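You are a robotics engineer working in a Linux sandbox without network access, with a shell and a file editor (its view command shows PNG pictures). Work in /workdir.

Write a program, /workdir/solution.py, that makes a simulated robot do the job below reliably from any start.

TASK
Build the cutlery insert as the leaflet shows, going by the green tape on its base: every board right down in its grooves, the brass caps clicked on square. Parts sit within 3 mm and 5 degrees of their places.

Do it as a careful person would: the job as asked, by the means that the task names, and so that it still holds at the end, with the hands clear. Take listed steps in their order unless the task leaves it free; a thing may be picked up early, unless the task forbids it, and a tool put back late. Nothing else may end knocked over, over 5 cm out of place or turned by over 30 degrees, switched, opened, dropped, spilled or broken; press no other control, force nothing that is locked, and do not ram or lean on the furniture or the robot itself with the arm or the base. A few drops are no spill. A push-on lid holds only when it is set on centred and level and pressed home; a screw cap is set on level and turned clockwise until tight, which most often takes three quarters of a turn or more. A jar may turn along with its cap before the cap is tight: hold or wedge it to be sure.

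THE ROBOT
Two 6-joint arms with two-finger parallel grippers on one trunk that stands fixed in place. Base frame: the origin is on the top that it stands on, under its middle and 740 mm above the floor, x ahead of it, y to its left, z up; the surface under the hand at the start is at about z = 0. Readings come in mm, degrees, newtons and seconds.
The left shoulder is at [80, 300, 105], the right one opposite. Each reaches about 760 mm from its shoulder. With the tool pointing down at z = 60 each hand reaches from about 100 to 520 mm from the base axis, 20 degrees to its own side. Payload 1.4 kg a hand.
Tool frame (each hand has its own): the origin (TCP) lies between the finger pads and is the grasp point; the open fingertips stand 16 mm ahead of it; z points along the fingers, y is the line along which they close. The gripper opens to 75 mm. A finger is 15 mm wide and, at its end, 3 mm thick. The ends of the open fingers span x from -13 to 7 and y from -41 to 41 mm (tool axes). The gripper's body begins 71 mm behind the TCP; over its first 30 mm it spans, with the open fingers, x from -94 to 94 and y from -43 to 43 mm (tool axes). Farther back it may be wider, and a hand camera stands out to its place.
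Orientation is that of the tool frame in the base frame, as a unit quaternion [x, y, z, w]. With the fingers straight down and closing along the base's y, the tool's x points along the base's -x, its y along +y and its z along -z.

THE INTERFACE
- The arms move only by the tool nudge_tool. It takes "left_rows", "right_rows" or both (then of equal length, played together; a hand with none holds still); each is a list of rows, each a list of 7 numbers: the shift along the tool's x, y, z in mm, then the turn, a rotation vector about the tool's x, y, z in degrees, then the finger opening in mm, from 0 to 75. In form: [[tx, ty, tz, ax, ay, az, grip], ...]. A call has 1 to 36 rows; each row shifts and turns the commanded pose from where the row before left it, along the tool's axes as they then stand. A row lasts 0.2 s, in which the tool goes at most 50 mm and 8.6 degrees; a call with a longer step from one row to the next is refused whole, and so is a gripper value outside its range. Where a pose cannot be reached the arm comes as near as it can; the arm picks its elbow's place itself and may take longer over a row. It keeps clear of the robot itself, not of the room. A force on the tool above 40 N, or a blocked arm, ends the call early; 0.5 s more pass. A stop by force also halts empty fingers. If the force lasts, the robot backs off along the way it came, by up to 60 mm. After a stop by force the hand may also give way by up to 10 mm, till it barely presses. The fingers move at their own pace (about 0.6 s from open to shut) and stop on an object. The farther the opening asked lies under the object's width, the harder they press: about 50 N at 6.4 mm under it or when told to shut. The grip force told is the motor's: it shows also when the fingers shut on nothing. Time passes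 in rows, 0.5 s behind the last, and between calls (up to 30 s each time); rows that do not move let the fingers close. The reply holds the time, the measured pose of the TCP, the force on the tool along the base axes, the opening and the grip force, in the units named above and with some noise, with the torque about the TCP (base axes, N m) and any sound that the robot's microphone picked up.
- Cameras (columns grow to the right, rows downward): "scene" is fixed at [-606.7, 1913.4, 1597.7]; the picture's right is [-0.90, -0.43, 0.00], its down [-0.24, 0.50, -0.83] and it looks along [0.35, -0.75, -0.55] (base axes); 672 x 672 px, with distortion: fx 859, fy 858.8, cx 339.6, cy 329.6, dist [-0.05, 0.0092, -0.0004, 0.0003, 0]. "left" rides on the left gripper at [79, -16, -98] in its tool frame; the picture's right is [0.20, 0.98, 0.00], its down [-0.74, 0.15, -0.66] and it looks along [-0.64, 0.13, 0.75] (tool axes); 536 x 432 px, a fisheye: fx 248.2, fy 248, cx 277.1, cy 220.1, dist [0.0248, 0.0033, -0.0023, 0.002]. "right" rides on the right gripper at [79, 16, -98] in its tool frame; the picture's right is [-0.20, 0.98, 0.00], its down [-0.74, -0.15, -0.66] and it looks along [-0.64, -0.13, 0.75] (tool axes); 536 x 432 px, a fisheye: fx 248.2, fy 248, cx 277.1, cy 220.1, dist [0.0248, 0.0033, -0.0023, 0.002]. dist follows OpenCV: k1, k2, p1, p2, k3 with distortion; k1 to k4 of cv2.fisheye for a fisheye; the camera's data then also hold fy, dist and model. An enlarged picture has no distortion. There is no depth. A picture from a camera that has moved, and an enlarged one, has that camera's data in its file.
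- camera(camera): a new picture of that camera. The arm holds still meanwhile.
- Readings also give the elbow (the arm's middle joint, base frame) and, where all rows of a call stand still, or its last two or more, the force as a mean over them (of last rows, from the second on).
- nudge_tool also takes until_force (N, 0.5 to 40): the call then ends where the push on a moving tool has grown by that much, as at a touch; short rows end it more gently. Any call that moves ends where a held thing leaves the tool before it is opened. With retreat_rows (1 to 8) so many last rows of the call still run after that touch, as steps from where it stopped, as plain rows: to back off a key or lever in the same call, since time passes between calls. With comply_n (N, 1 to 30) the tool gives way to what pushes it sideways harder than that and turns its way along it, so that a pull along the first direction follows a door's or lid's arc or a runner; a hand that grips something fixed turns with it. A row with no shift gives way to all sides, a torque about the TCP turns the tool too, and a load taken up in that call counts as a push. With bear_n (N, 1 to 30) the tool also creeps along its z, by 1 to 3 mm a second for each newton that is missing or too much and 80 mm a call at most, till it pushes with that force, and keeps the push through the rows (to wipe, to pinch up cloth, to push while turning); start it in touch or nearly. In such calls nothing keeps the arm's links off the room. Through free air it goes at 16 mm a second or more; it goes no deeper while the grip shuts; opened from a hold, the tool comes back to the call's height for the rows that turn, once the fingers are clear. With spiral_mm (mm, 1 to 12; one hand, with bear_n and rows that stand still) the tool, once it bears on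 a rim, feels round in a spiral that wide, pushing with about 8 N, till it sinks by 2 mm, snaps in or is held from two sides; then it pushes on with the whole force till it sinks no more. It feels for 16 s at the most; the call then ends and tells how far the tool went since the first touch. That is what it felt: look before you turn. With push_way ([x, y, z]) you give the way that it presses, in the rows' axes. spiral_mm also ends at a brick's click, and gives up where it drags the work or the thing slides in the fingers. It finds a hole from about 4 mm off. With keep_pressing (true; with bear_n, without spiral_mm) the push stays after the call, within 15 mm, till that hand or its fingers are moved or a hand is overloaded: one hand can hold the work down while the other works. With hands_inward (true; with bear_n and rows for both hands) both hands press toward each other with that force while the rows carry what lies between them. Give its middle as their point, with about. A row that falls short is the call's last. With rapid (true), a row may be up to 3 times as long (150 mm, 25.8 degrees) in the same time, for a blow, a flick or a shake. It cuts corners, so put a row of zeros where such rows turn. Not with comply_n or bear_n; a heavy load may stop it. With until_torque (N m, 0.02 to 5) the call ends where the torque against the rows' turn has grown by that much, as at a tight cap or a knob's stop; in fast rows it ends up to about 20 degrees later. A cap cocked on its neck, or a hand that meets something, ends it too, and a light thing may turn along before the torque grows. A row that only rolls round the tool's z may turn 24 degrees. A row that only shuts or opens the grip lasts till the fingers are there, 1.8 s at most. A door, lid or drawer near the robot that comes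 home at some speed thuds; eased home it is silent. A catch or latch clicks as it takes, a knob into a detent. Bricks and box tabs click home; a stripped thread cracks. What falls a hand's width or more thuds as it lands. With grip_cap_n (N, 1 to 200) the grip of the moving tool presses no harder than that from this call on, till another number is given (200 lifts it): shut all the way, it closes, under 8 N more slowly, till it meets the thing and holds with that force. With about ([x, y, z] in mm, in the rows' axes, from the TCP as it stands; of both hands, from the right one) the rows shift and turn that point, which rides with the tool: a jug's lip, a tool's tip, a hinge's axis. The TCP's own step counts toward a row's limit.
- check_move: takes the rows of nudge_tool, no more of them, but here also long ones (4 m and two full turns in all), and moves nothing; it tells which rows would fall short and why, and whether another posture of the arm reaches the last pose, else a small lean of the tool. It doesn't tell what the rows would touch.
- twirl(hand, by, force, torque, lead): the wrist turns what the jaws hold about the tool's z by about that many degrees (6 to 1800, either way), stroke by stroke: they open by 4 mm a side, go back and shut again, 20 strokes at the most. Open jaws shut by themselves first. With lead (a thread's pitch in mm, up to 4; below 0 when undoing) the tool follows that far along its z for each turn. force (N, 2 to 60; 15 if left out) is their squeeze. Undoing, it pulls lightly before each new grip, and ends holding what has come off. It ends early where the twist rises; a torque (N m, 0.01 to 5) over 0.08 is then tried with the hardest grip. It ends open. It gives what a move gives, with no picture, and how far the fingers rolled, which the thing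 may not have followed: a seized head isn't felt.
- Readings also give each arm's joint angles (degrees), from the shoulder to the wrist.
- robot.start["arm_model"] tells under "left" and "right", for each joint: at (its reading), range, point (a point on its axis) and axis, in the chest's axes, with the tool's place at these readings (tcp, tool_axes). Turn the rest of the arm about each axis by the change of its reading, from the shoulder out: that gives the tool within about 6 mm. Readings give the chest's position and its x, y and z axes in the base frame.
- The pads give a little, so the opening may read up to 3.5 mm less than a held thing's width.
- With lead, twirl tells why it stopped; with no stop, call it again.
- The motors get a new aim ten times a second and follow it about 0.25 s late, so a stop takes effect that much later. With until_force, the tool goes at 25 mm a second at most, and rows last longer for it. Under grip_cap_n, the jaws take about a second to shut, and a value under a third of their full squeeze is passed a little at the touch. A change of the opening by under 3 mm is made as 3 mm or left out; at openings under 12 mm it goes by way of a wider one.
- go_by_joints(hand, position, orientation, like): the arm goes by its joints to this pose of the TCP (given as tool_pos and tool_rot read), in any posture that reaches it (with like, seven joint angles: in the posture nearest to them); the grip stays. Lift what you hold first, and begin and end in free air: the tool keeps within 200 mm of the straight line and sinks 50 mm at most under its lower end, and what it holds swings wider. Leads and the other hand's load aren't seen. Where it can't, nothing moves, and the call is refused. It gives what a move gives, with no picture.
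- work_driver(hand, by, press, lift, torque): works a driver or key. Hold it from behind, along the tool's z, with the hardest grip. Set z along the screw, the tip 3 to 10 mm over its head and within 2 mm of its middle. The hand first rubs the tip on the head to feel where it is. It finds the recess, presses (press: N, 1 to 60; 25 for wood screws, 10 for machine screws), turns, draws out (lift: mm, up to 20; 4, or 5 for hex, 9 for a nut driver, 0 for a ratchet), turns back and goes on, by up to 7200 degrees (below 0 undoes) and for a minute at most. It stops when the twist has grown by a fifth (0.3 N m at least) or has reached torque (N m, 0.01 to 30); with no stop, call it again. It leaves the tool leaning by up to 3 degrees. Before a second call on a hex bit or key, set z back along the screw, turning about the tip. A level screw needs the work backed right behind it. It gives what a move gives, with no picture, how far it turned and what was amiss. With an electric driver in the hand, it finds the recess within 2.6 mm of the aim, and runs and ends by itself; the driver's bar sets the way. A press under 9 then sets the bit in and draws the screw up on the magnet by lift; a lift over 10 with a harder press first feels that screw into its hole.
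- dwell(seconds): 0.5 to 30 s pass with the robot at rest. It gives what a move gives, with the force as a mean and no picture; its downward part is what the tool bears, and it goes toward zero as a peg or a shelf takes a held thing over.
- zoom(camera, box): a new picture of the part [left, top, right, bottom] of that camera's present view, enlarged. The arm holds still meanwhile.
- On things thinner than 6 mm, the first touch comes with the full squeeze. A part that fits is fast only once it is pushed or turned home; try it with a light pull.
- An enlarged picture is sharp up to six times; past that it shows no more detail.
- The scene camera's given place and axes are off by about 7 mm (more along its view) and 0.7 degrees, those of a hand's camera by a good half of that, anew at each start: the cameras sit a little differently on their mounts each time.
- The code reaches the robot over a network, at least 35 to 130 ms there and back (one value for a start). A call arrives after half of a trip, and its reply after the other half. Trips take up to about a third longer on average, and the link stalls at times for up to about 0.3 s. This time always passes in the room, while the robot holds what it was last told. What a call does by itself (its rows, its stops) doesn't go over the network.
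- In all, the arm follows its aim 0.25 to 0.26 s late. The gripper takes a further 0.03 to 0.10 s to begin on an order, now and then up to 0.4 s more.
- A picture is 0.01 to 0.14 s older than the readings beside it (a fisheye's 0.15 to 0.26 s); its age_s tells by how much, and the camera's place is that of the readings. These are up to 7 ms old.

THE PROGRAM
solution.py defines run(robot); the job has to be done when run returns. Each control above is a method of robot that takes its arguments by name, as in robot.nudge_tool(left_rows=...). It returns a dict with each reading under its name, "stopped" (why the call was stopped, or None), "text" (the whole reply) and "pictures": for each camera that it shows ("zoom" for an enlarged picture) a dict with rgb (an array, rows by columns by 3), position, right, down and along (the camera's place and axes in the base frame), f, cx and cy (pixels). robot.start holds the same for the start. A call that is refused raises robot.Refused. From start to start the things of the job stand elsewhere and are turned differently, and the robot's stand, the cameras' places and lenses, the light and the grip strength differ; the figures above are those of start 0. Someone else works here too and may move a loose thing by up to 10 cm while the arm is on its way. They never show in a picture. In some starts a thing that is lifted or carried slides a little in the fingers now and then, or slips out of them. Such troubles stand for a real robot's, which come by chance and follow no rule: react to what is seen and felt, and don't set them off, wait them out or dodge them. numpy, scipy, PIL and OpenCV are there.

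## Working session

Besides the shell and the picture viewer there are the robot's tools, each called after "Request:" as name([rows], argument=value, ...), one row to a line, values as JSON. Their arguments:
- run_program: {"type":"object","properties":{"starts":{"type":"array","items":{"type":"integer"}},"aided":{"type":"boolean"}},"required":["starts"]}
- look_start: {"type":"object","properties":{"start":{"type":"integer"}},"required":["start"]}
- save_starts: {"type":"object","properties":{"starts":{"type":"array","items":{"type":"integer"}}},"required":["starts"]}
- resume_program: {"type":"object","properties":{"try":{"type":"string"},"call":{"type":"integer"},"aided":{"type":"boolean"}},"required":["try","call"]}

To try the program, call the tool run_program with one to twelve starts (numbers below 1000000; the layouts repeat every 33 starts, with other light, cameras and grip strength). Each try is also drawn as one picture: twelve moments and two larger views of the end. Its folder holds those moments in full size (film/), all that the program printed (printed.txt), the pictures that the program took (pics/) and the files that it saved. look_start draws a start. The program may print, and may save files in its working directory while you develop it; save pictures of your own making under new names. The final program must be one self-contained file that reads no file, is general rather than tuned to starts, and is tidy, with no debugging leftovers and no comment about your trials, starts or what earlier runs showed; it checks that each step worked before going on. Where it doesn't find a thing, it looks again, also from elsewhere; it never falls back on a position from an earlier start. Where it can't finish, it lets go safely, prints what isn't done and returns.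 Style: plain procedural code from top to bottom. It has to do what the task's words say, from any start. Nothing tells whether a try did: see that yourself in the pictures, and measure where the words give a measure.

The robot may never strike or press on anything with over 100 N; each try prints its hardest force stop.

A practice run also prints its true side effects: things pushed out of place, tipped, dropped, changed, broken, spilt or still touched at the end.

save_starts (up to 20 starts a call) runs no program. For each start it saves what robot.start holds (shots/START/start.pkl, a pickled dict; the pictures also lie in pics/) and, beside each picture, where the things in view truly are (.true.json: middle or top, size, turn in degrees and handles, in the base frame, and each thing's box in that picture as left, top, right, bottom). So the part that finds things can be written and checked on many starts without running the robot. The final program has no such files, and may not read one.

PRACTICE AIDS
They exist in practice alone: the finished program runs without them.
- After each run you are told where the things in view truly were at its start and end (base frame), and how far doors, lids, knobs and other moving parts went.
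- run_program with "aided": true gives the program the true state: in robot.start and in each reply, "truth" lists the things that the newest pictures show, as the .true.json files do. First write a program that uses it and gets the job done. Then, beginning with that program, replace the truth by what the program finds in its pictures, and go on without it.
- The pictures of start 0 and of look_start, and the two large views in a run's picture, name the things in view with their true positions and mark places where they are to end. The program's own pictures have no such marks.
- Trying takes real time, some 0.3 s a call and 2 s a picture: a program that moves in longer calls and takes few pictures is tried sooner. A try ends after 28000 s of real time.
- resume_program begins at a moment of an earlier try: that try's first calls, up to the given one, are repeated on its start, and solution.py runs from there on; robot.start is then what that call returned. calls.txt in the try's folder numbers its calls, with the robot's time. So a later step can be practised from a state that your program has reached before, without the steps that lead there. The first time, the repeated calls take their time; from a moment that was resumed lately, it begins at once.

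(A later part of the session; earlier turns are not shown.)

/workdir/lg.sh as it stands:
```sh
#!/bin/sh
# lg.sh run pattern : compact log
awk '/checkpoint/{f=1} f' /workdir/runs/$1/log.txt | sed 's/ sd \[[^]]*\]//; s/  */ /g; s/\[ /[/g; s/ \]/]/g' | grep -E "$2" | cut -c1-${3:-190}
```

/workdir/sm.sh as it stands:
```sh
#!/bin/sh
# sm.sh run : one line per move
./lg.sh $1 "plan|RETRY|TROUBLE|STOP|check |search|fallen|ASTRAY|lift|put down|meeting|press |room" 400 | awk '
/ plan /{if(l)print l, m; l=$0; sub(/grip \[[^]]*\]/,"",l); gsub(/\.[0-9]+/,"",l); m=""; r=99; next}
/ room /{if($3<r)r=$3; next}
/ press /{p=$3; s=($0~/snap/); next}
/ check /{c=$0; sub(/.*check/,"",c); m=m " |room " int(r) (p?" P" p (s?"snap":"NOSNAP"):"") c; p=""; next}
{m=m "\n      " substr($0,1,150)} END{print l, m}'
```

View /tmp/ends.png

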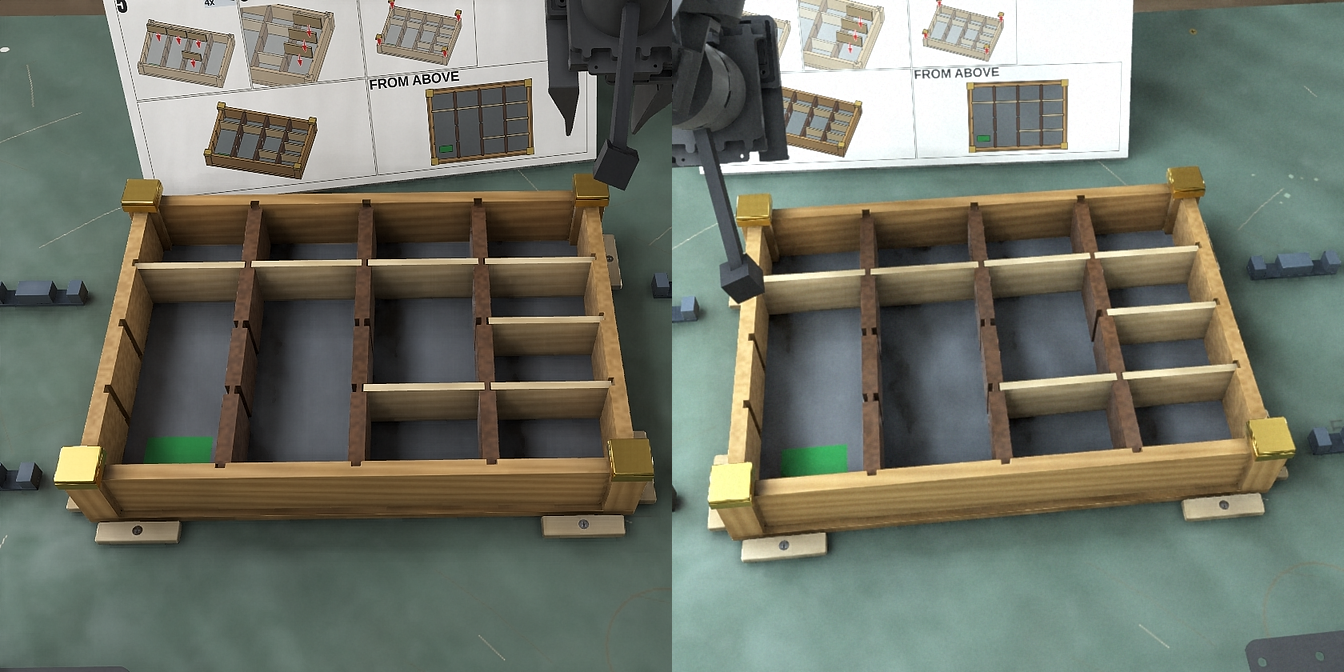

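```bash
cd /workdir; sed -n 1,420p final.py
```

```text
"""Builds the cutlery insert: four walls, three dividers, seven slats and four brass caps.

The hand cameras find every part. Edge models of the parts are fitted to enlarged pictures, which
calibrates the arms against the base, guides each grasp and lines a held part up with its grooves.
Lengths are in mm, angles in degrees; poses are 4 x 4 matrices in the robot's base frame.
"""
import itertools
from types import SimpleNamespace

import cv2
import numpy as np
from numpy.linalg import inv, norm
from scipy import ndimage
from scipy.optimize import linear_sum_assignment
from scipy.spatial.transform import Rotation

W = SimpleNamespace()   # what is known of the robot and the bench during a run


class Trouble(Exception):
    """A step did not work as planned."""


# ---------------------------------------------------------------- poses

def turn(x=0.0, y=0.0, z=0.0):
    """Pose that turns by a rotation vector."""
    T = np.eye(4)
    T[:3, :3] = cv2.Rodrigues(np.radians([x, y, z]))[0]
    return T


def shift(x=0.0, y=0.0, z=0.0):
    T = np.eye(4)
    T[:3, 3] = x, y, z
    return T


def twist(v):
    """Pose from three shifts and a rotation vector."""
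    return shift(*v[:3]) @ turn(*v[3:])


def untwist(T):
    return np.r_[T[:3, 3], np.degrees(Rotation.from_matrix(T[:3, :3]).as_rotvec())]


def apply(T, points):
    return np.asarray(points, float) @ T[:3, :3].T + T[:3, 3]


def heading(T):
    return np.degrees(np.arctan2(T[1, 0], T[0, 0]))


def upright(x, y, z, yaw):
    return shift(x, y, z) @ turn(z=yaw)


def between(A, B, share):
    T = A @ turn(*untwist(inv(A) @ B)[3:] * share)
    T[:3, 3] += (B - A)[:3, 3] * share
    return T


# ---------------------------------------------------------------- the arms

SIDE = {"left": 1, "right": -1}
LINKS = np.array([264.0, 252.3, 74.0])
ELBOW_BEND = 13.76
WRIST = np.array([-44.0, 0.0, -166.3])      # wrist centre in the tool frame
JOINT_LOW = np.array([-148.0, -88.0, 27.0, -88.0, 2.0, -118.0])     # the elbow is unsteady when nearly straight
JOINT_HIGH = np.array([173.0, 118.0, 175.0, 88.0, 178.0, 118.0])


def forward(hand, q):
    side = SIDE[hand]
    slopes = np.radians([q[1], q[1] + q[2] - ELBOW_BEND, q[1] + q[2] + q[3]])
    return (shift(*W.shoulder[hand]) @ turn(z=-side * q[0])
            @ shift(20 + np.sin(slopes) @ LINKS, 0, np.cos(slopes) @ LINKS) @ turn(y=np.degrees(slopes[2]))
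            @ turn(x=side * (90 - q[4])) @ turn(z=-side * q[5]) @ shift(*-WRIST))


def inverse(hand, T):
    """Joint angles for a tool pose; a pose out of reach gives an elbow angle below its range."""
    side = SIDE[hand]
    wrist = apply(T, WRIST) - W.shoulder[hand]
    swing = np.degrees(np.arctan2(wrist[1], wrist[0]))
    R = turn(z=-swing)[:3, :3] @ T[:3, :3]
    slope = np.arctan2(R[0, 2], R[2, 2]) % (2 * np.pi)
    out = np.hypot(wrist[0], wrist[1]) - 20 - LINKS[2] * np.sin(slope)
    up = wrist[2] - LINKS[2] * np.cos(slope)
    cosine = (out ** 2 + up ** 2 - LINKS[0] ** 2 - LINKS[1] ** 2) / (2 * LINKS[0] * LINKS[1])
    bend = np.arccos(np.clip(cosine, -1, 1))
    upper = np.arctan2(out, up) - np.arctan2(LINKS[1] * np.sin(bend), LINKS[0] + LINKS[1] * np.cos(bend))
    upper, elbow = np.degrees(upper), np.degrees(bend) + ELBOW_BEND
    return np.array([-side * swing, upper, elbow, np.degrees(slope) - upper - elbow,
                     90 + side * np.degrees(np.arcsin(np.clip(R[1, 2], -1, 1))),
                     -side * np.degrees(np.arctan2(R[1, 0], R[1, 1]))])


def other_hand(hand):
    return "left" if hand == "right" else "right"


def joints(hand):
    return np.delete(W.reading[hand + "_joint angles"], 2)


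def read_pose(hand):
    T = shift(*W.reading[hand + "_tool_pos"])
    T[:3, :3] = Rotation.from_quat(W.reading[hand + "_tool_rot"]).as_matrix()
    return T


def arm_errors(hand, state=None):
    """The calibrated joint offsets of an arm and the shift of its camera."""
    errors = (W.state if state is None else state)[3:].reshape(2, 12)[int(hand == "right")]
    return errors[:6], twist(errors[6:])


def true_camera(hand, q, given, state=None):
    offsets, slip = arm_errors(hand, state)
    return forward(hand, q + offsets) @ inv(forward(hand, q)) @ given @ slip


def tool(hand):
    """Where the fingers truly are."""
    return true_camera(hand, joints(hand), read_pose(hand) @ W.mount[hand]) @ inv(W.camera[hand])


def tool_at(hand, q):
    """Where the fingers truly are at these joint readings."""
    offsets, slip = arm_errors(hand)
    return forward(hand, q + offsets) @ W.mount[hand] @ slip @ inv(W.camera[hand])


def joints_for(hand, T):
    """The joint readings at which the fingers are truly at T."""
    offsets, slip = arm_errors(hand)
    return inverse(hand, T @ W.camera[hand] @ inv(W.mount[hand] @ slip)) - offsets


def joint_room(q):
    """Degrees left to the nearest joint limit."""
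    return min((q - JOINT_LOW).min(), (JOINT_HIGH - q).min())


def limited(q, low=JOINT_LOW, high=JOINT_HIGH):
    """Joint angles within their limits. An arm that cannot stretch so far keeps its direction."""
    return np.clip(q + max(low[2] - q[2], 0) * np.array([0, -0.49, 1, -0.51, 0, 0]), low, high)


def leeway(hand, T):
    return joint_room(joints_for(hand, T))


# ---------------------------------------------------------------- the parts, as sets of boxes

MAT, FELT, OAK, WALNUT, BEECH, BRASS, TAPE, PAPER = range(8)
COLOURS = np.log([[108, 138, 130], [155, 165, 192], [222, 175, 112], [135, 88, 70], [235, 215, 182],
                  [175, 142, 40], [55, 170, 85], [250, 250, 250]])
FEATURES = np.array([[1 / 6, 1 / 6, 1 / 6], [1, -1, 0], [0, -1, 1]])    # brightness, red and blue of a log colour
SHEEN = np.array([0.85, -0.35, 0.35]) @ FEATURES    # how brass may gleam, and wood seen at a grazing angle
FLOOR = 8.0                 # top of the base plate
POST_X, POST_Y, POST_TOP = 128.0, 188.0, FLOOR + 50
ROW, COLUMN = 60.0, 94.0    # pitch of the grooves
SIZE = {"long wall": (363, 12, 50), "short wall": (243, 12, 50), "divider": (251, 12, 46),
        "slat": (89, 6, 46), "cap": (28, 28, 12)}
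ALIKE = {"long wall": (0,), "short wall": (0,), "divider": (0, 180), "slat": (0, 180), "cap": (0, 90, 180, 270)}
UNLIKE = {"long wall": (0, 180), "short wall": (0, 180), "divider": (0,), "slat": (0,), "cap": (0, 22, 45, 68)}
MISTAKEN = {"long wall": (0, COLUMN, -COLUMN), "short wall": (0, ROW, -ROW), "divider": (0, ROW, -ROW), "slat": (0,), "cap": (0,)}
VARIANTS = {kind: [upright(x, 0, 0, yaw) for x in MISTAKEN[kind] for yaw in (0, 180)[:1 + ("wall" in kind)]] for kind in SIZE}
LEAFLET_WIDTH, LEAFLET_DEPTH, LEAFLET_LEAN = 425, 200, 30
MATERIAL = {"long wall": OAK, "short wall": OAK, "divider": WALNUT, "slat": BEECH, "cap": BRASS}


def box(xs, ys, zs, material, sharp=True):
    return [min(xs), min(ys), min(zs), max(xs), max(ys), max(zs), material, sharp]


def base_boxes():
    """The base, its long sides along y and its tape towards -x and +y."""
    boxes = [box((-140, 140), (-200, 200), (0, FLOOR), OAK), box((-122, 122), (-182, 182), (6, FLOOR + 0.2), FELT),
             box((-97, -73), (116, 166), (6, FLOOR + 0.3), TAPE)]
    for sx, sy in itertools.product((1, -1), repeat=2):
        for xs, ys in (((3.5, 12), (-12, 12)), ((-12, 12), (3.5, 12)), ((-6, 12), (-6, 12)), ((-12, -3.5), (-12, -3.5))):
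            boxes.append(box(sx * np.add(POST_X, xs), sy * np.add(POST_Y, ys), (FLOOR, POST_TOP), OAK))
        boxes.append(box(sx * np.add(POST_X, (-5, 5)), sy * np.add(POST_Y, (-5, 5)), (FLOOR, POST_TOP + 8), BEECH, False))
    return boxes


def part_boxes(kind):
    """A part with its origin in the middle of its top, x along it; a wall has its grooves towards +y."""
    length, _, height = SIZE[kind]
    material = MATERIAL[kind]
    if kind == "cap":
        return [box((-14, 14), (-14, 14), (-12, -1.5), BRASS), box((-12.5, 12.5), (-12.5, 12.5), (-12, 0), BRASS)]
    if kind == "slat":
        return [box((-44.5, 44.5), (-3, 3), (-42, 0), BEECH)] + [
            box((k / 2 - 44.5, 44.5 - k / 2), (k / 2 - 3, 3 - k / 2), (-42 - k, -41 - k), BEECH, False) for k in range(1, 5)]
    pitch = COLUMN if kind == "long wall" else ROW
    shoulder = length / 2 - (4 if kind == "divider" else 6)
    cuts = [-shoulder] + [k * pitch + d for k in (-1, 0, 1) for d in (-3.5, 3.5)] + [shoulder]
    web = (-2 if kind == "divider" else -6, 2)
    boxes = [box(cuts[i:i + 2], web if i % 2 else (-6, 6), (-height, 0), material) for i in range(7)]
    return boxes + [box((s * shoulder, s * length / 2), (-3, 3), (6 - height, 0), material) for s in (1, -1)]


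def points_along(start, end):
    """Points on an edge: place, direction and the length each stands for."""
    way = np.subtract(end, start)
    length = norm(way)
    count = int(length / (0.9 if length < 7 else 1.4 if length < 13 else 2.5 if length < 51 else 5)) * (length > 2.6)
    return [[*start + way * (k + 0.5) / count, *way / length, length / count] for k in range(count)]


def taper_points():
    """Points on the edges of a slat's tapered foot."""
    signs = np.array([(1, 1, 1), (-1, 1, 1), (-1, -1, 1), (1, -1, 1)])
    foot = signs * (42.5, 1, -46)
    return sum(map(points_along, [*foot, *foot], [*signs * (44.5, 3, -42), *np.roll(foot, 1, 0)]), [])


def edge_points(boxes):
    """Points on the sharp edges of the boxes."""
    rows = {}
    for b in boxes[boxes[:, 7] > 0]:
        for axis, i, j in itertools.product(range(3), (0, 1), (0, 1)):
            for row in points_along(*(b[:3] + np.roll([end, i, j], axis) * (b[3:6] - b[:3]) for end in (0, 1))):
                rows[tuple(np.round(row[:3], 1))] = row
    rows = np.array(list(rows.values()))
    filled = 0
    for a, b in itertools.product((0.1, -0.1), repeat=2):
        probe = (rows[:, :3] + a * np.roll(rows[:, 3:6], 1, 1) + b * np.roll(rows[:, 3:6], 2, 1))[:, None]
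        filled = filled + ((probe > boxes[:, :3]) & (probe < boxes[:, 3:6])).all(2).any(1)
    return rows[filled % 2 == 1]


def in_groove(kind, points):
    """Which of these points on a part's surface lie in the shade of a groove."""
    x, y, z = np.abs(points).T
    if kind == "base":
        x, y = x - POST_X, y - POST_Y
        return (z > FLOOR + 1) & (z < POST_TOP - 0.1) & (np.maximum(x, y) < 3.6) & (np.maximum(x, y) > -3.6) & (np.minimum(x, y) > -11.9)
    if kind in ("slat", "cap", "leaflet"):
        return np.zeros(len(points), bool)
    pitch = COLUMN if kind == "long wall" else ROW
    return (np.minimum(x, np.abs(x - pitch)) < 3.6) & (y < 5.9) & (z > 0.1)


BOXES = {kind: np.array(part_boxes(kind), float) for kind in SIZE}
BOXES["base"] = np.array(base_boxes(), float)
BOXES["leaflet"] = np.array([box((0, 2), (-LEAFLET_WIDTH / 2, LEAFLET_WIDTH / 2), (0, 308), PAPER)], float)
EDGES = {kind: edge_points(boxes) for kind, boxes in BOXES.items()}
EDGES["slat"] = np.vstack([EDGES["slat"], taper_points()])
BOUNDS = {kind: np.r_[boxes[:, :3].min(0), boxes[:, 3:6].max(0)] for kind, boxes in BOXES.items()}


def corners(kind):
    return np.array(list(itertools.product(*BOUNDS[kind].reshape(2, 3).T)))


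def overturned(kind, R):
    """The pose of a part, in its own frame, after this turn about its middle."""
    return shift(z=-SIZE[kind][2] / 2) @ R @ shift(z=SIZE[kind][2] / 2)


def base_pose(state=None):
    x, y, yaw = (W.state if state is None else state)[:3]
    return upright(x, y, 0, yaw)


def new_part(kind, T):
    return SimpleNamespace(kind=kind, pose=inv(base_pose()) @ T, slot=None, parked=False, tries=0, refusals=0)


def frame_of(part):
    """A part's pose is kept relative to the hand that holds it, or else to the base."""
    holders = [hand for hand in SIDE if W.held[hand] is part]
    return tool(holders[0]) if holders else base_pose()


def pose_of(part):
    return frame_of(part) @ part.pose


def leaflet():
    return [("leaflet", base_pose() @ T) for T in W.leaflet]


def scenery(parts):
    return [(part.kind, pose_of(part)) for part in parts]


# ---------------------------------------------------------------- pictures and edge fitting

FINGER = np.array([(5, 0, 17), (5, 3, 17), (-6, 0, 17), (-6, 3, 17), (5, 25, -44), (5, 25, -58), (5, 0, -58),
                   (-75, 0, -58), (-75, 25, -58)], float)
PALM = np.array([*itertools.product((-80, 3), (-62, 62), (-57, -100)), (-16, 30, -150), (-16, -30, -150)], float)
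CUBE = np.array(list(itertools.product((-1, 1), repeat=3)))
BALL = np.vstack([CUBE * 0.6, np.eye(3), -np.eye(3)])
POLE = CUBE * (45, 45, 450) + (0, 0, 450)
WIDE = (0.0, -0.2, 1.0)     # a window of a hand camera: middle and half width, as tangents


def given_camera(picture):
    T = shift(*picture["position"])
    T[:3, :3] = Rotation.from_matrix(np.c_[picture["right"], picture["down"], picture["along"]]).as_matrix()
    return T


def project(view, points):
    local = (points - view.pose[:3, 3]) @ view.pose[:3, :3]
    return local[..., :2] / np.maximum(local[..., 2:], 1e-3) * view.f + view.centre


def rays(view, pixels):
    return np.c_[(pixels - view.centre) / view.f, np.ones(len(pixels))] @ view.pose[:3, :3].T


def outline_in(view, points):
    """The convex outline in a picture of those points that lie ahead of its camera."""
    ahead = points[apply(inv(view.pose), points)[:, 2] > 5]
    return cv2.convexHull(np.clip(project(view, ahead) if len(ahead) else [[-9, -9]], -2e4, 2e4).astype(np.int32))


def fisheye_pixel(hand, x, y):
    lens = W.lens[hand]
    angle = np.arctan(np.hypot(x, y)) + 1e-9
    return np.array([lens["cx"], lens["cy"]]) + (lens["f"] * angle * (1 + lens["dist"][0] * angle ** 2)
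                                                 / np.tan(angle) * np.array([x, y]))


def enlarge(camera, frame):
    picture = W.robot.zoom(camera=camera, box=np.round(frame).astype(int).tolist())["pictures"]["zoom"]
    return SimpleNamespace(hand=camera, rgb=picture["rgb"], f=picture["f"], given=given_camera(picture),
                           centre=np.array([picture["cx"], picture["cy"]]))


def covered(view, hulls):
    """The pixels that the hulls of these sets of points cover."""
    mask = np.zeros(view.rgb.shape[:2], np.uint8)
    for points in hulls:
        cv2.fillConvexPoly(mask, outline_in(view, points), 1)
    return mask > 0


def grip_hulls(hand):
    """Sets of points, in the tool frame, whose hulls cover the fingers and the palm."""
    finger = FINGER + [0, W.reading[hand + "_opening"] / 2, 0]
    return [finger, finger * [1, -1, 1], PALM]


def shoot(hand, window):
    """An enlarged picture from a hand's camera, with its calibrated pose and a mask of the robot."""
    x, y, half = window
    pixels = np.array([[fisheye_pixel(hand, x + i, y + j) for i in (-half, half)] for j in (-half, half)])
    limit = np.array(W.lens[hand]["rgb"].shape[1::-1])
    low = np.clip([pixels[:, 0, 0].mean(), pixels[0, :, 1].mean()], 0, limit - 20)
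    view = enlarge(hand, np.r_[low, np.clip([pixels[:, 1, 0].mean(), pixels[1, :, 1].mean()], low + 20, limit)])
    view.joints, view.pose = joints(hand), W.camera[hand]
    view.gripper = covered(view, grip_hulls(hand))
    view.pose = true_camera(hand, view.joints, view.given)
    hulls = arm_hulls(other_hand(hand)) + arm_hulls(hand)[:2] + [POLE]
    hidden = view.gripper | covered(view, [points for points in hulls if apply(inv(view.pose), points)[:, 2].min() > 5])
    view.free = cv2.distanceTransform(np.uint8(~hidden), cv2.DIST_L2, 3) > 3 + view.f / 90
    return view


def window_on(hand, points, margin):
    """The window that shows these points from where the hand is."""
    local = apply(inv(tool(hand) @ W.camera[hand]), points)
    tangents = np.clip(local[:, :2] / np.maximum(local[:, 2:], 10), (-1.4, -1.2), (1.4, 0.7))
    low, high = tangents.min(0), tangents.max(0)
    return (*(low + high) / 2, (high - low).max() / 2 + margin / max(local[:, 2].mean(), 60))


def box_hits(origin, inverses, boxes):
    """Depths at which rays meet boxes (boxes by rays), and enter their three slabs. Takes 1 / direction, as 3 by n."""
    a, b = ((ends - origin).T[:, :, None] * inverses[:, None] for ends in (boxes[:, :3], boxes[:, 3:6]))
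    entries = np.minimum(a, b)
    entry = entries.max(0)
    return np.where((entry <= np.maximum(a, b).min(0)) & (entry > 0), entry, np.inf), entries


def cast(view, pixels, scene):
    """Depth and expected log colour of what these pixels show, and whether it may gleam."""
    eye, directions = view.pose[:3, 3], rays(view, pixels).T
    depth = np.full(len(pixels), np.inf)
    colour = np.tile(COLOURS[MAT], (len(pixels), 1))
    glossy = np.zeros(len(pixels), bool)
    for kind, T in scene:
        origin, local = (eye - T[:3, 3]) @ T[:3, :3], T[:3, :3].T @ directions + 1e-12
        near = np.flatnonzero(box_hits(origin, 1 / local, BOUNDS[kind][None])[0][0] < depth)
        if len(near):
            hits, entries = box_hits(origin, 1 / local.take(near, 1), BOXES[kind])
            first, each = hits.argmin(0), np.arange(len(near))
            front = hits[first, each] < depth[near]
            near, first, each = near[front], first[front], each[front]
            depth[near], face = hits[first, each], entries[:, first, each].argmax(0)
            shade = 0.35 * (1 - np.abs(T[2, face])) + 0.5 * in_groove(kind, origin + (depth[near] * local[:, near]).T)
            colour[near] = COLOURS[BOXES[kind][first, 6].astype(int)] - (kind != "cap") * shade[:, None]
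            grazing = np.abs(local[face, near]) < 0.2 * norm(local[:, near], axis=0)
            glossy[near] = grazing | (kind == "cap") | (kind == "slat") & (face < 2)
    return depth, colour, glossy


def in_view(view, pixels, border=5):
    size = len(view.rgb)
    cells = np.clip(pixels, 0, size - 1).astype(int)
    return ((pixels > border) & (pixels < size - 1 - border)).all(-1) & view.free[cells[..., 1], cells[..., 0]]


def visible_edges(view, things, others):
    """The things' edge points that should show: place, direction, pixel, normal, colour step and weight."""
    scene = things + others
    points = np.vstack([apply(T, EDGES[kind][:, :3]) for kind, T in things])
    steps = np.vstack([EDGES[kind][:, 3:6] * EDGES[kind][:, 6:] @ T[:3, :3].T for kind, T in things])
    pixels = project(view, points)
```

Request:
run_program(starts=[39,44], aided=true)

```text
start 39: the program ran to its end; ended at 1286 s after 888 calls; force stops 0; side effects: none; picture: runs/042_start39/film.png
truly, at the start (base frame, mm): long oak wall middle [365.0, 512.0, 29.0], turned 0.0 degrees; short oak wall middle [320.0, 598.0, 29.0], turned 0.0 degrees; long oak wall middle [365.0, 555.0, 29.0], turned 0.0 degrees; short oak wall middle [320.0, 641.0, 29.0], turned 0.0 degrees; walnut divider middle [172.0, 760.0, 23.0], turned -142.0 degrees; walnut divider middle [101.0, 7.0, 23.0], turned -83.0 degrees; walnut divider middle [320.0, -55.0, 27.0], turned 0.0 degrees; beech slat middle [210.0, -145.0, 27.0], turned -90.0 degrees; beech slat middle [254.0, -145.0, 27.0], turned -90.0 degrees; beech slat middle [298.0, -145.0, 27.0], turned -90.0 degrees; beech slat middle [342.0, -145.0, 27.0], turned -90.0 degrees; beech slat middle [386.0, -145.0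, 27.0], turned -90.0 degrees; beech slat middle [430.0, -145.0, 27.0], turned -90.0 degrees; beech slat middle [474.0, -145.0, 27.0], turned -90.0 degrees; brass corner cap middle [315.0, 720.0, 6.0], turned 150.0 degrees; brass corner cap middle [330.0, 4.0, 6.0], turned 78.0 degrees
truly, at the end (base frame, mm): long oak wall middle [468.0, 250.0, 33.0], turned 90.0 degrees; short oak wall middle [340.0, 62.0, 33.0], turned 0.0 degrees; long oak wall middle [211.0, 250.0, 33.0], turned -90.0 degrees; short oak wall middle [340.0, 438.0, 33.0], turned 180.0 degrees; walnut divider middle [340.0, 156.0, 31.0], turned 180.0 degrees; walnut divider middle [340.0, 250.0, 31.0], turned 0.0 degrees; walnut divider middle [340.0, 344.0, 31.0], turned 0.0 degrees; beech slat middle [400.0, 298.0, 31.0], turned 90.0 degrees; beech slat middle [280.0, 203.0, 31.0], turned -90.0 degrees; beech slat middle [400.0, 203.0, 31.0], turned -90.0 degrees; beech slat middle [400.0, 392.0, 31.0], turned 90.0 degrees; beech slat middle [340.0, 109.0, 31.0], turned -90.0 degrees; beech slat middle [280.0, 109.0, 31.0], turned -90.0 degrees; beech slat middle [401.0, 108.0, 31.0], turned -90.0 degrees; brass corner cap middle [468.0, 62.0, 65.0], turned 180.0 degrees; brass corner cap middle [468.0, 438.0, 65.0], turned 90.0 degrees
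the insert is built

start 44: the program ran to its end; ended at 1477 s after 984 calls; force stops 0; side effects: none; picture: runs/042_start44/film.png
truly, at the start (base frame, mm): long oak wall middle [365.0, 162.0, 29.0], turned 0.0 degrees; short oak wall middle [320.0, 248.0, 29.0], turned 0.0 degrees; long oak wall middle [365.0, 205.0, 29.0], turned 0.0 degrees; short oak wall middle [320.0, 291.0, 29.0], turned 0.0 degrees; walnut divider middle [239.0, 415.0, 23.0], turned -47.0 degrees; walnut divider middle [320.0, -362.0, 27.0], turned 0.0 degrees; walnut divider middle [320.0, -405.0, 27.0], turned 0.0 degrees; beech slat middle [210.0, -495.0, 27.0], turned -90.0 degrees; beech slat middle [254.0, -495.0, 27.0], turned -90.0 degrees; beech slat middle [298.0, -495.0, 27.0], turned -90.0 degrees; beech slat middle [342.0, -495.0, 27.0], turned -90.0 degrees; beech slat middle [386.0, -495.0, 27.0], turned -90.0 degrees; beech slat middle [430.0, -495.0, 27.0], turned -90.0 degrees; beech slat middle [474.0, -495.0, 27.0], turned -90.0 degrees; brass corner cap middle [560.0, 290.0, 6.0], turned 3.0 degrees; brass corner cap middle [552.0, 403.0, 6.0], turned -74.0 degrees
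truly, at the end (base frame, mm): long oak wall middle [468.0, -100.0, 33.0], turned 90.0 degrees; short oak wall middle [340.0, -289.0, 33.0], turned 0.0 degrees; long oak wall middle [212.0, -100.0, 33.0], turned -90.0 degrees; short oak wall middle [339.0, 88.0, 33.0], turned -180.0 degrees; walnut divider middle [340.0, -6.0, 31.0], turned 0.0 degrees; walnut divider middle [340.0, -100.0, 31.0], turned 0.0 degrees; walnut divider middle [340.0, -193.0, 31.0], turned 0.0 degrees; beech slat middle [280.0, -240.0, 31.0], turned 90.0 degrees; beech slat middle [280.0, -147.0, 31.0], turned 90.0 degrees; beech slat middle [400.0, -147.0, 31.0], turned 90.0 degrees; beech slat middle [400.0, -241.0, 31.0], turned 90.0 degrees; beech slat middle [340.0, -241.0, 31.0], turned 90.0 degrees; beech slat middle [400.0, -53.0, 31.0], turned 90.0 degrees; beech slat middle [400.0, 40.0, 31.0], turned 90.0 degrees; brass corner cap middle [212.0, 88.0, 65.0], turned -90.0 degrees; brass corner cap middle [468.0, 88.0, 65.0], turned -90.0 degrees
the insert is built
```

```bash
cd /workdir; ./sm.sh 042_start39 | cut -c1-150; ./sm.sh 042_start44 | cut -c1-150
```

```text
237 plan long wall [353 519 53] left  -6 lean 0 to [128. 0. 58.] 90 cost 6 7  |room 29 [0.44 0.79 0.61] 0.83 true [468, 250, 33] y90.0 t0
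312 plan long wall [352 563 54] left  -6 lean 0 to [-128. 0. 58.] -90 cost 7 5  |room 33 [0.3 0.45 1.12] 0.74 true [212, 250, 33] y-90.0 t0
361 plan short wall [306 605 54] left  -6 lean 0 to [0. -188. 58.] 0 cost 7 5 
      399 RETRY [1.24 -0.72]
      408 RETRY [0.3 -0.48] |room 29 [0.2 0.82 0.42] 0.85 true [339, 62, 33] y0.0 t0
432 plan short wall [305 647 54] left  6 lean 0 to [0. 188. 58.] 180 cost 8 21  |room 28 [0.32 0.76 0.63] 0.71 true [340, 438, 33] y180.0 t0
488 plan divider [149 762 48] left  -14 lean 0 to [0. -94. 54.] 0 cost 4 8  |room 24 [0.72 0.4 2.85] 0.85 true [339, 156, 31] y-180.0 t0
540 plan divider [321 -52 47] left  -6 lean 0 to [0. 94. 54.] 0 cost 8 5  |room 19 [0.25 0.09 1.09] 0.72 true [340, 344, 31] y0.0 t0
589 plan divider [99 4 45] left  -2 lean 0 to [0. 0. 54.] 180 cost 42 7  |room 24 [0.26 0.34 1.2] 0.77 true [339, 250, 31] y0.0 t0
644 plan slat [211 -152 48] left  -14 lean 0 to [60. 47. 54.] -90 cost 7 10  |room 19 [0.67 0.45 0.52] 0.91 true [400, 298, 31] y90.0 t0
694 plan slat [258 -144 49] left  -14 lean 0 to [-60. -47. 54.] 90 cost 8 9  |room 21 [0.19 0.83 1.02] 0.93 true [279, 203, 31] y-90.0 t0
742 plan slat [296 -150 48] left  -22 lean 0 to [60. -47. 54.] 90 cost 7 12  |room 23 [0.15 0.6 0.19] 0.93 true [399, 203, 31] y-90.0 t0
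786 plan slat [340 -149 48] left  -26 lean 0 to [60. 141. 54.] -90 cost 7 14 
      829 RETRY [-1.42 1.95] |room 21 [0.23 0.4 0.3] 0.92 true [400, 391, 31] y90.0 t0
848 plan slat [426 -146 47] right  -14 lean 0 to [-60. -141. 54.] 90 cost 7 10  |room 23 [0.95 0.54 0.65] 0.89 true [279, 109, 31] y-90.0 t0
904 plan slat [382 -148 47] right  -22 lean 0 to [0. -141. 54.] 90 cost 3 12  |room 21 [1.03 0.65 0.83] 0.82 true [339, 109, 31] y-89.0 t0
950 plan slat [476 -142 51] right  -30 lean 0 to [60. -141. 54.] 90 cost 3 21 
      988 RETRY [0.28 -1.08] |room 14 [0.7 0.73 0.54] 0.79 true [401, 108, 31] y-90.0 t0
1013 plan cap [301 724 12] left  -12 lean 0 to [128. 188. 70.] 0 cost 6 17  |room 3 P16snap [1.28 0.31 0.6] 0.93 true [468, 438, 65] y90.0 t0
1075 plan cap [324 1 11] left  -6 lean 0 to [-128. 188. 70.] 180 cost 9 15  |room 2 P16snap [0.07 0.83 1.27] 0.90 true -
1125 plan cap [549 -93 12] right  -21 lean 0 to [-128. -188. 70.] 90 cost 9 20  |room 3 P20snap [0.71 0.54 0.53] 0.78 true -
1179 plan cap [571 562 11] left  -27 lean -32 to [128. -188. 70.] 0 cost 92 24  |room 4 P16snap [1.87 0.33 1.15] 0.95 true [468, 62, 65] y180.0 t0
234 plan long wall [376 206 53] left  -6 lean 0 to [-128. 0. 58.] -90 cost 14 6  |room 33 [0.48 0.12 1.57] 0.76 true [212, -100, 33] y-90.0 t0
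305 plan long wall [379 163 53] left  -14 lean 0 to [0. 0. 58.] -60 cost 3 134 
351 plan long wall [352 -100 58.] right  -26 lean 0 to [128. 0. 58.] 90 cost 11 16 
      415 RETRY [-1.6 -2.31]
      431 RETRY [0.27 0.03]
      441 RETRY [0.48 -2.49] |room 20 [0.35 0.27 1.09] 0.94 true [468, -101, 33] y90.0 t0
462 plan short wall [333 248 53] left  -18 lean 0 to [0. 40. 58.] -60 cost 6 121 
524 plan short wall [351 -61 58.] right  -6 lean 0 to [0. -188. 58.] 0 cost 7 5  |room 28 [2.19 0.73 4.12] 0.44 true [340, -289, 33] y0.0 t0
597 plan short wall [331 293 51] left  -6 lean 0 to [58 521 50.] -60 cost 7 113 
656 plan short wall [408 420 50.] left  -14 lean 0 to [0. 188. 58.] 180 cost 4 7  |room 26 [0.04 0.73 0.25] 0.92 true [340, 88, 33] y180.0 t0
704 plan divider [248 417 45] left  -10 lean 0 to [0. 94. 54.] 180 cost 2 8  |room 26 [0.66 0.24 2.85] 0.82 true [339, -6, 31] y0.0 t0
754 plan divider [331 -365 46] right  -6 lean 0 to [0. 0. 54.] 0 cost 8 6  |room 23 [0.11 0.21 0.25] 0.66 true [339, -100, 31] y0.0 t0
813 plan divider [332 -408 47] right  -6 lean 0 to [0. -94. 54.] 0 cost 6 5  |room 24 [0.35 0.33 0.6] 0.66 true [339, -194, 31] y0.0 t0
861 plan slat [309 -500 49] right  -6 lean 0 to [60. -47. 54.] -90 cost 8 8  |room 15 [0.48 0.56 0.33] 0.78 true [400, -146, 31] y90.0 t0
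911 plan slat [266 -500 49] right  -6 lean 0 to [-60. -47. 54.] -90 cost 6 7  |room 17 [0.09 0.36 0.14] 0.89 true [280, -147, 31] y90.0 t0
968 plan slat [486 -498 48] right  -22 lean 0 to [60. 141. 54.] -90 cost 7 12  |room 25 [0.23 0.38 0.64] 0.88 true [400, 40, 31] y90.0 t0
1025 plan slat [443 -498 48] right  -14 lean 0 to [60. 47. 54.] -90 cost 7 10  |room 22 [0.32 0.56 0.18] 0.88 true [400, -53, 31] y90.0 t0
1077 plan slat [223 -501 49] right  -6 lean 0 to [-60. -141. 54.] -90 cost 3 7  |room 16 [0.62 0.56 0.13] 0.75 true [280, -240, 31] y90.0 t0
1134 plan slat [399 -498 48] right  -6 lean 0 to [0. -141. 54.] -90 cost 7 7  |room 18 [0.08 0.21 0.31] 0.89 true [340, -241, 31] y90.0 t0
1187 plan slat [356 -500 48] right  -6 lean 0 to [60. -141. 54.] -90 cost 3 8  |room 16 [0.03 0.5 0.24] 0.89 true [400, -241, 31] y90.0 t0
1243 plan cap [505 -415 11] right  -6 lean 0 to [128. -188. 70.] 180 cost 10 17  |room 1 P16snap [0.59 0.15 0.86] 0.86 true -
1296 plan cap [570 290 11] left  -15 lean 0 to [-128. 188. 70.] -90 cost 9 18  |room 3 P12snap [0.77 0.53 0.99] 0.80 true [212, 88, 65] y-90.0 t0
1350 plan cap [558 403 11] left  -15 lean 0 to [128. 188. 70.] 0 cost 7 19  |room 2 P12snap [1.57 0.12 1.51] 0.89 true [468, 88, 65] y-90.0 t0
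1393 plan cap [498 -348 11] right  -6 lean 0 to [-128. -188. 70.] -90 cost 14 16 
      1444 RETRY [0.79 0.79] |room 3 P16snap [0.25 0.21 1.84] 0.71 true -
```

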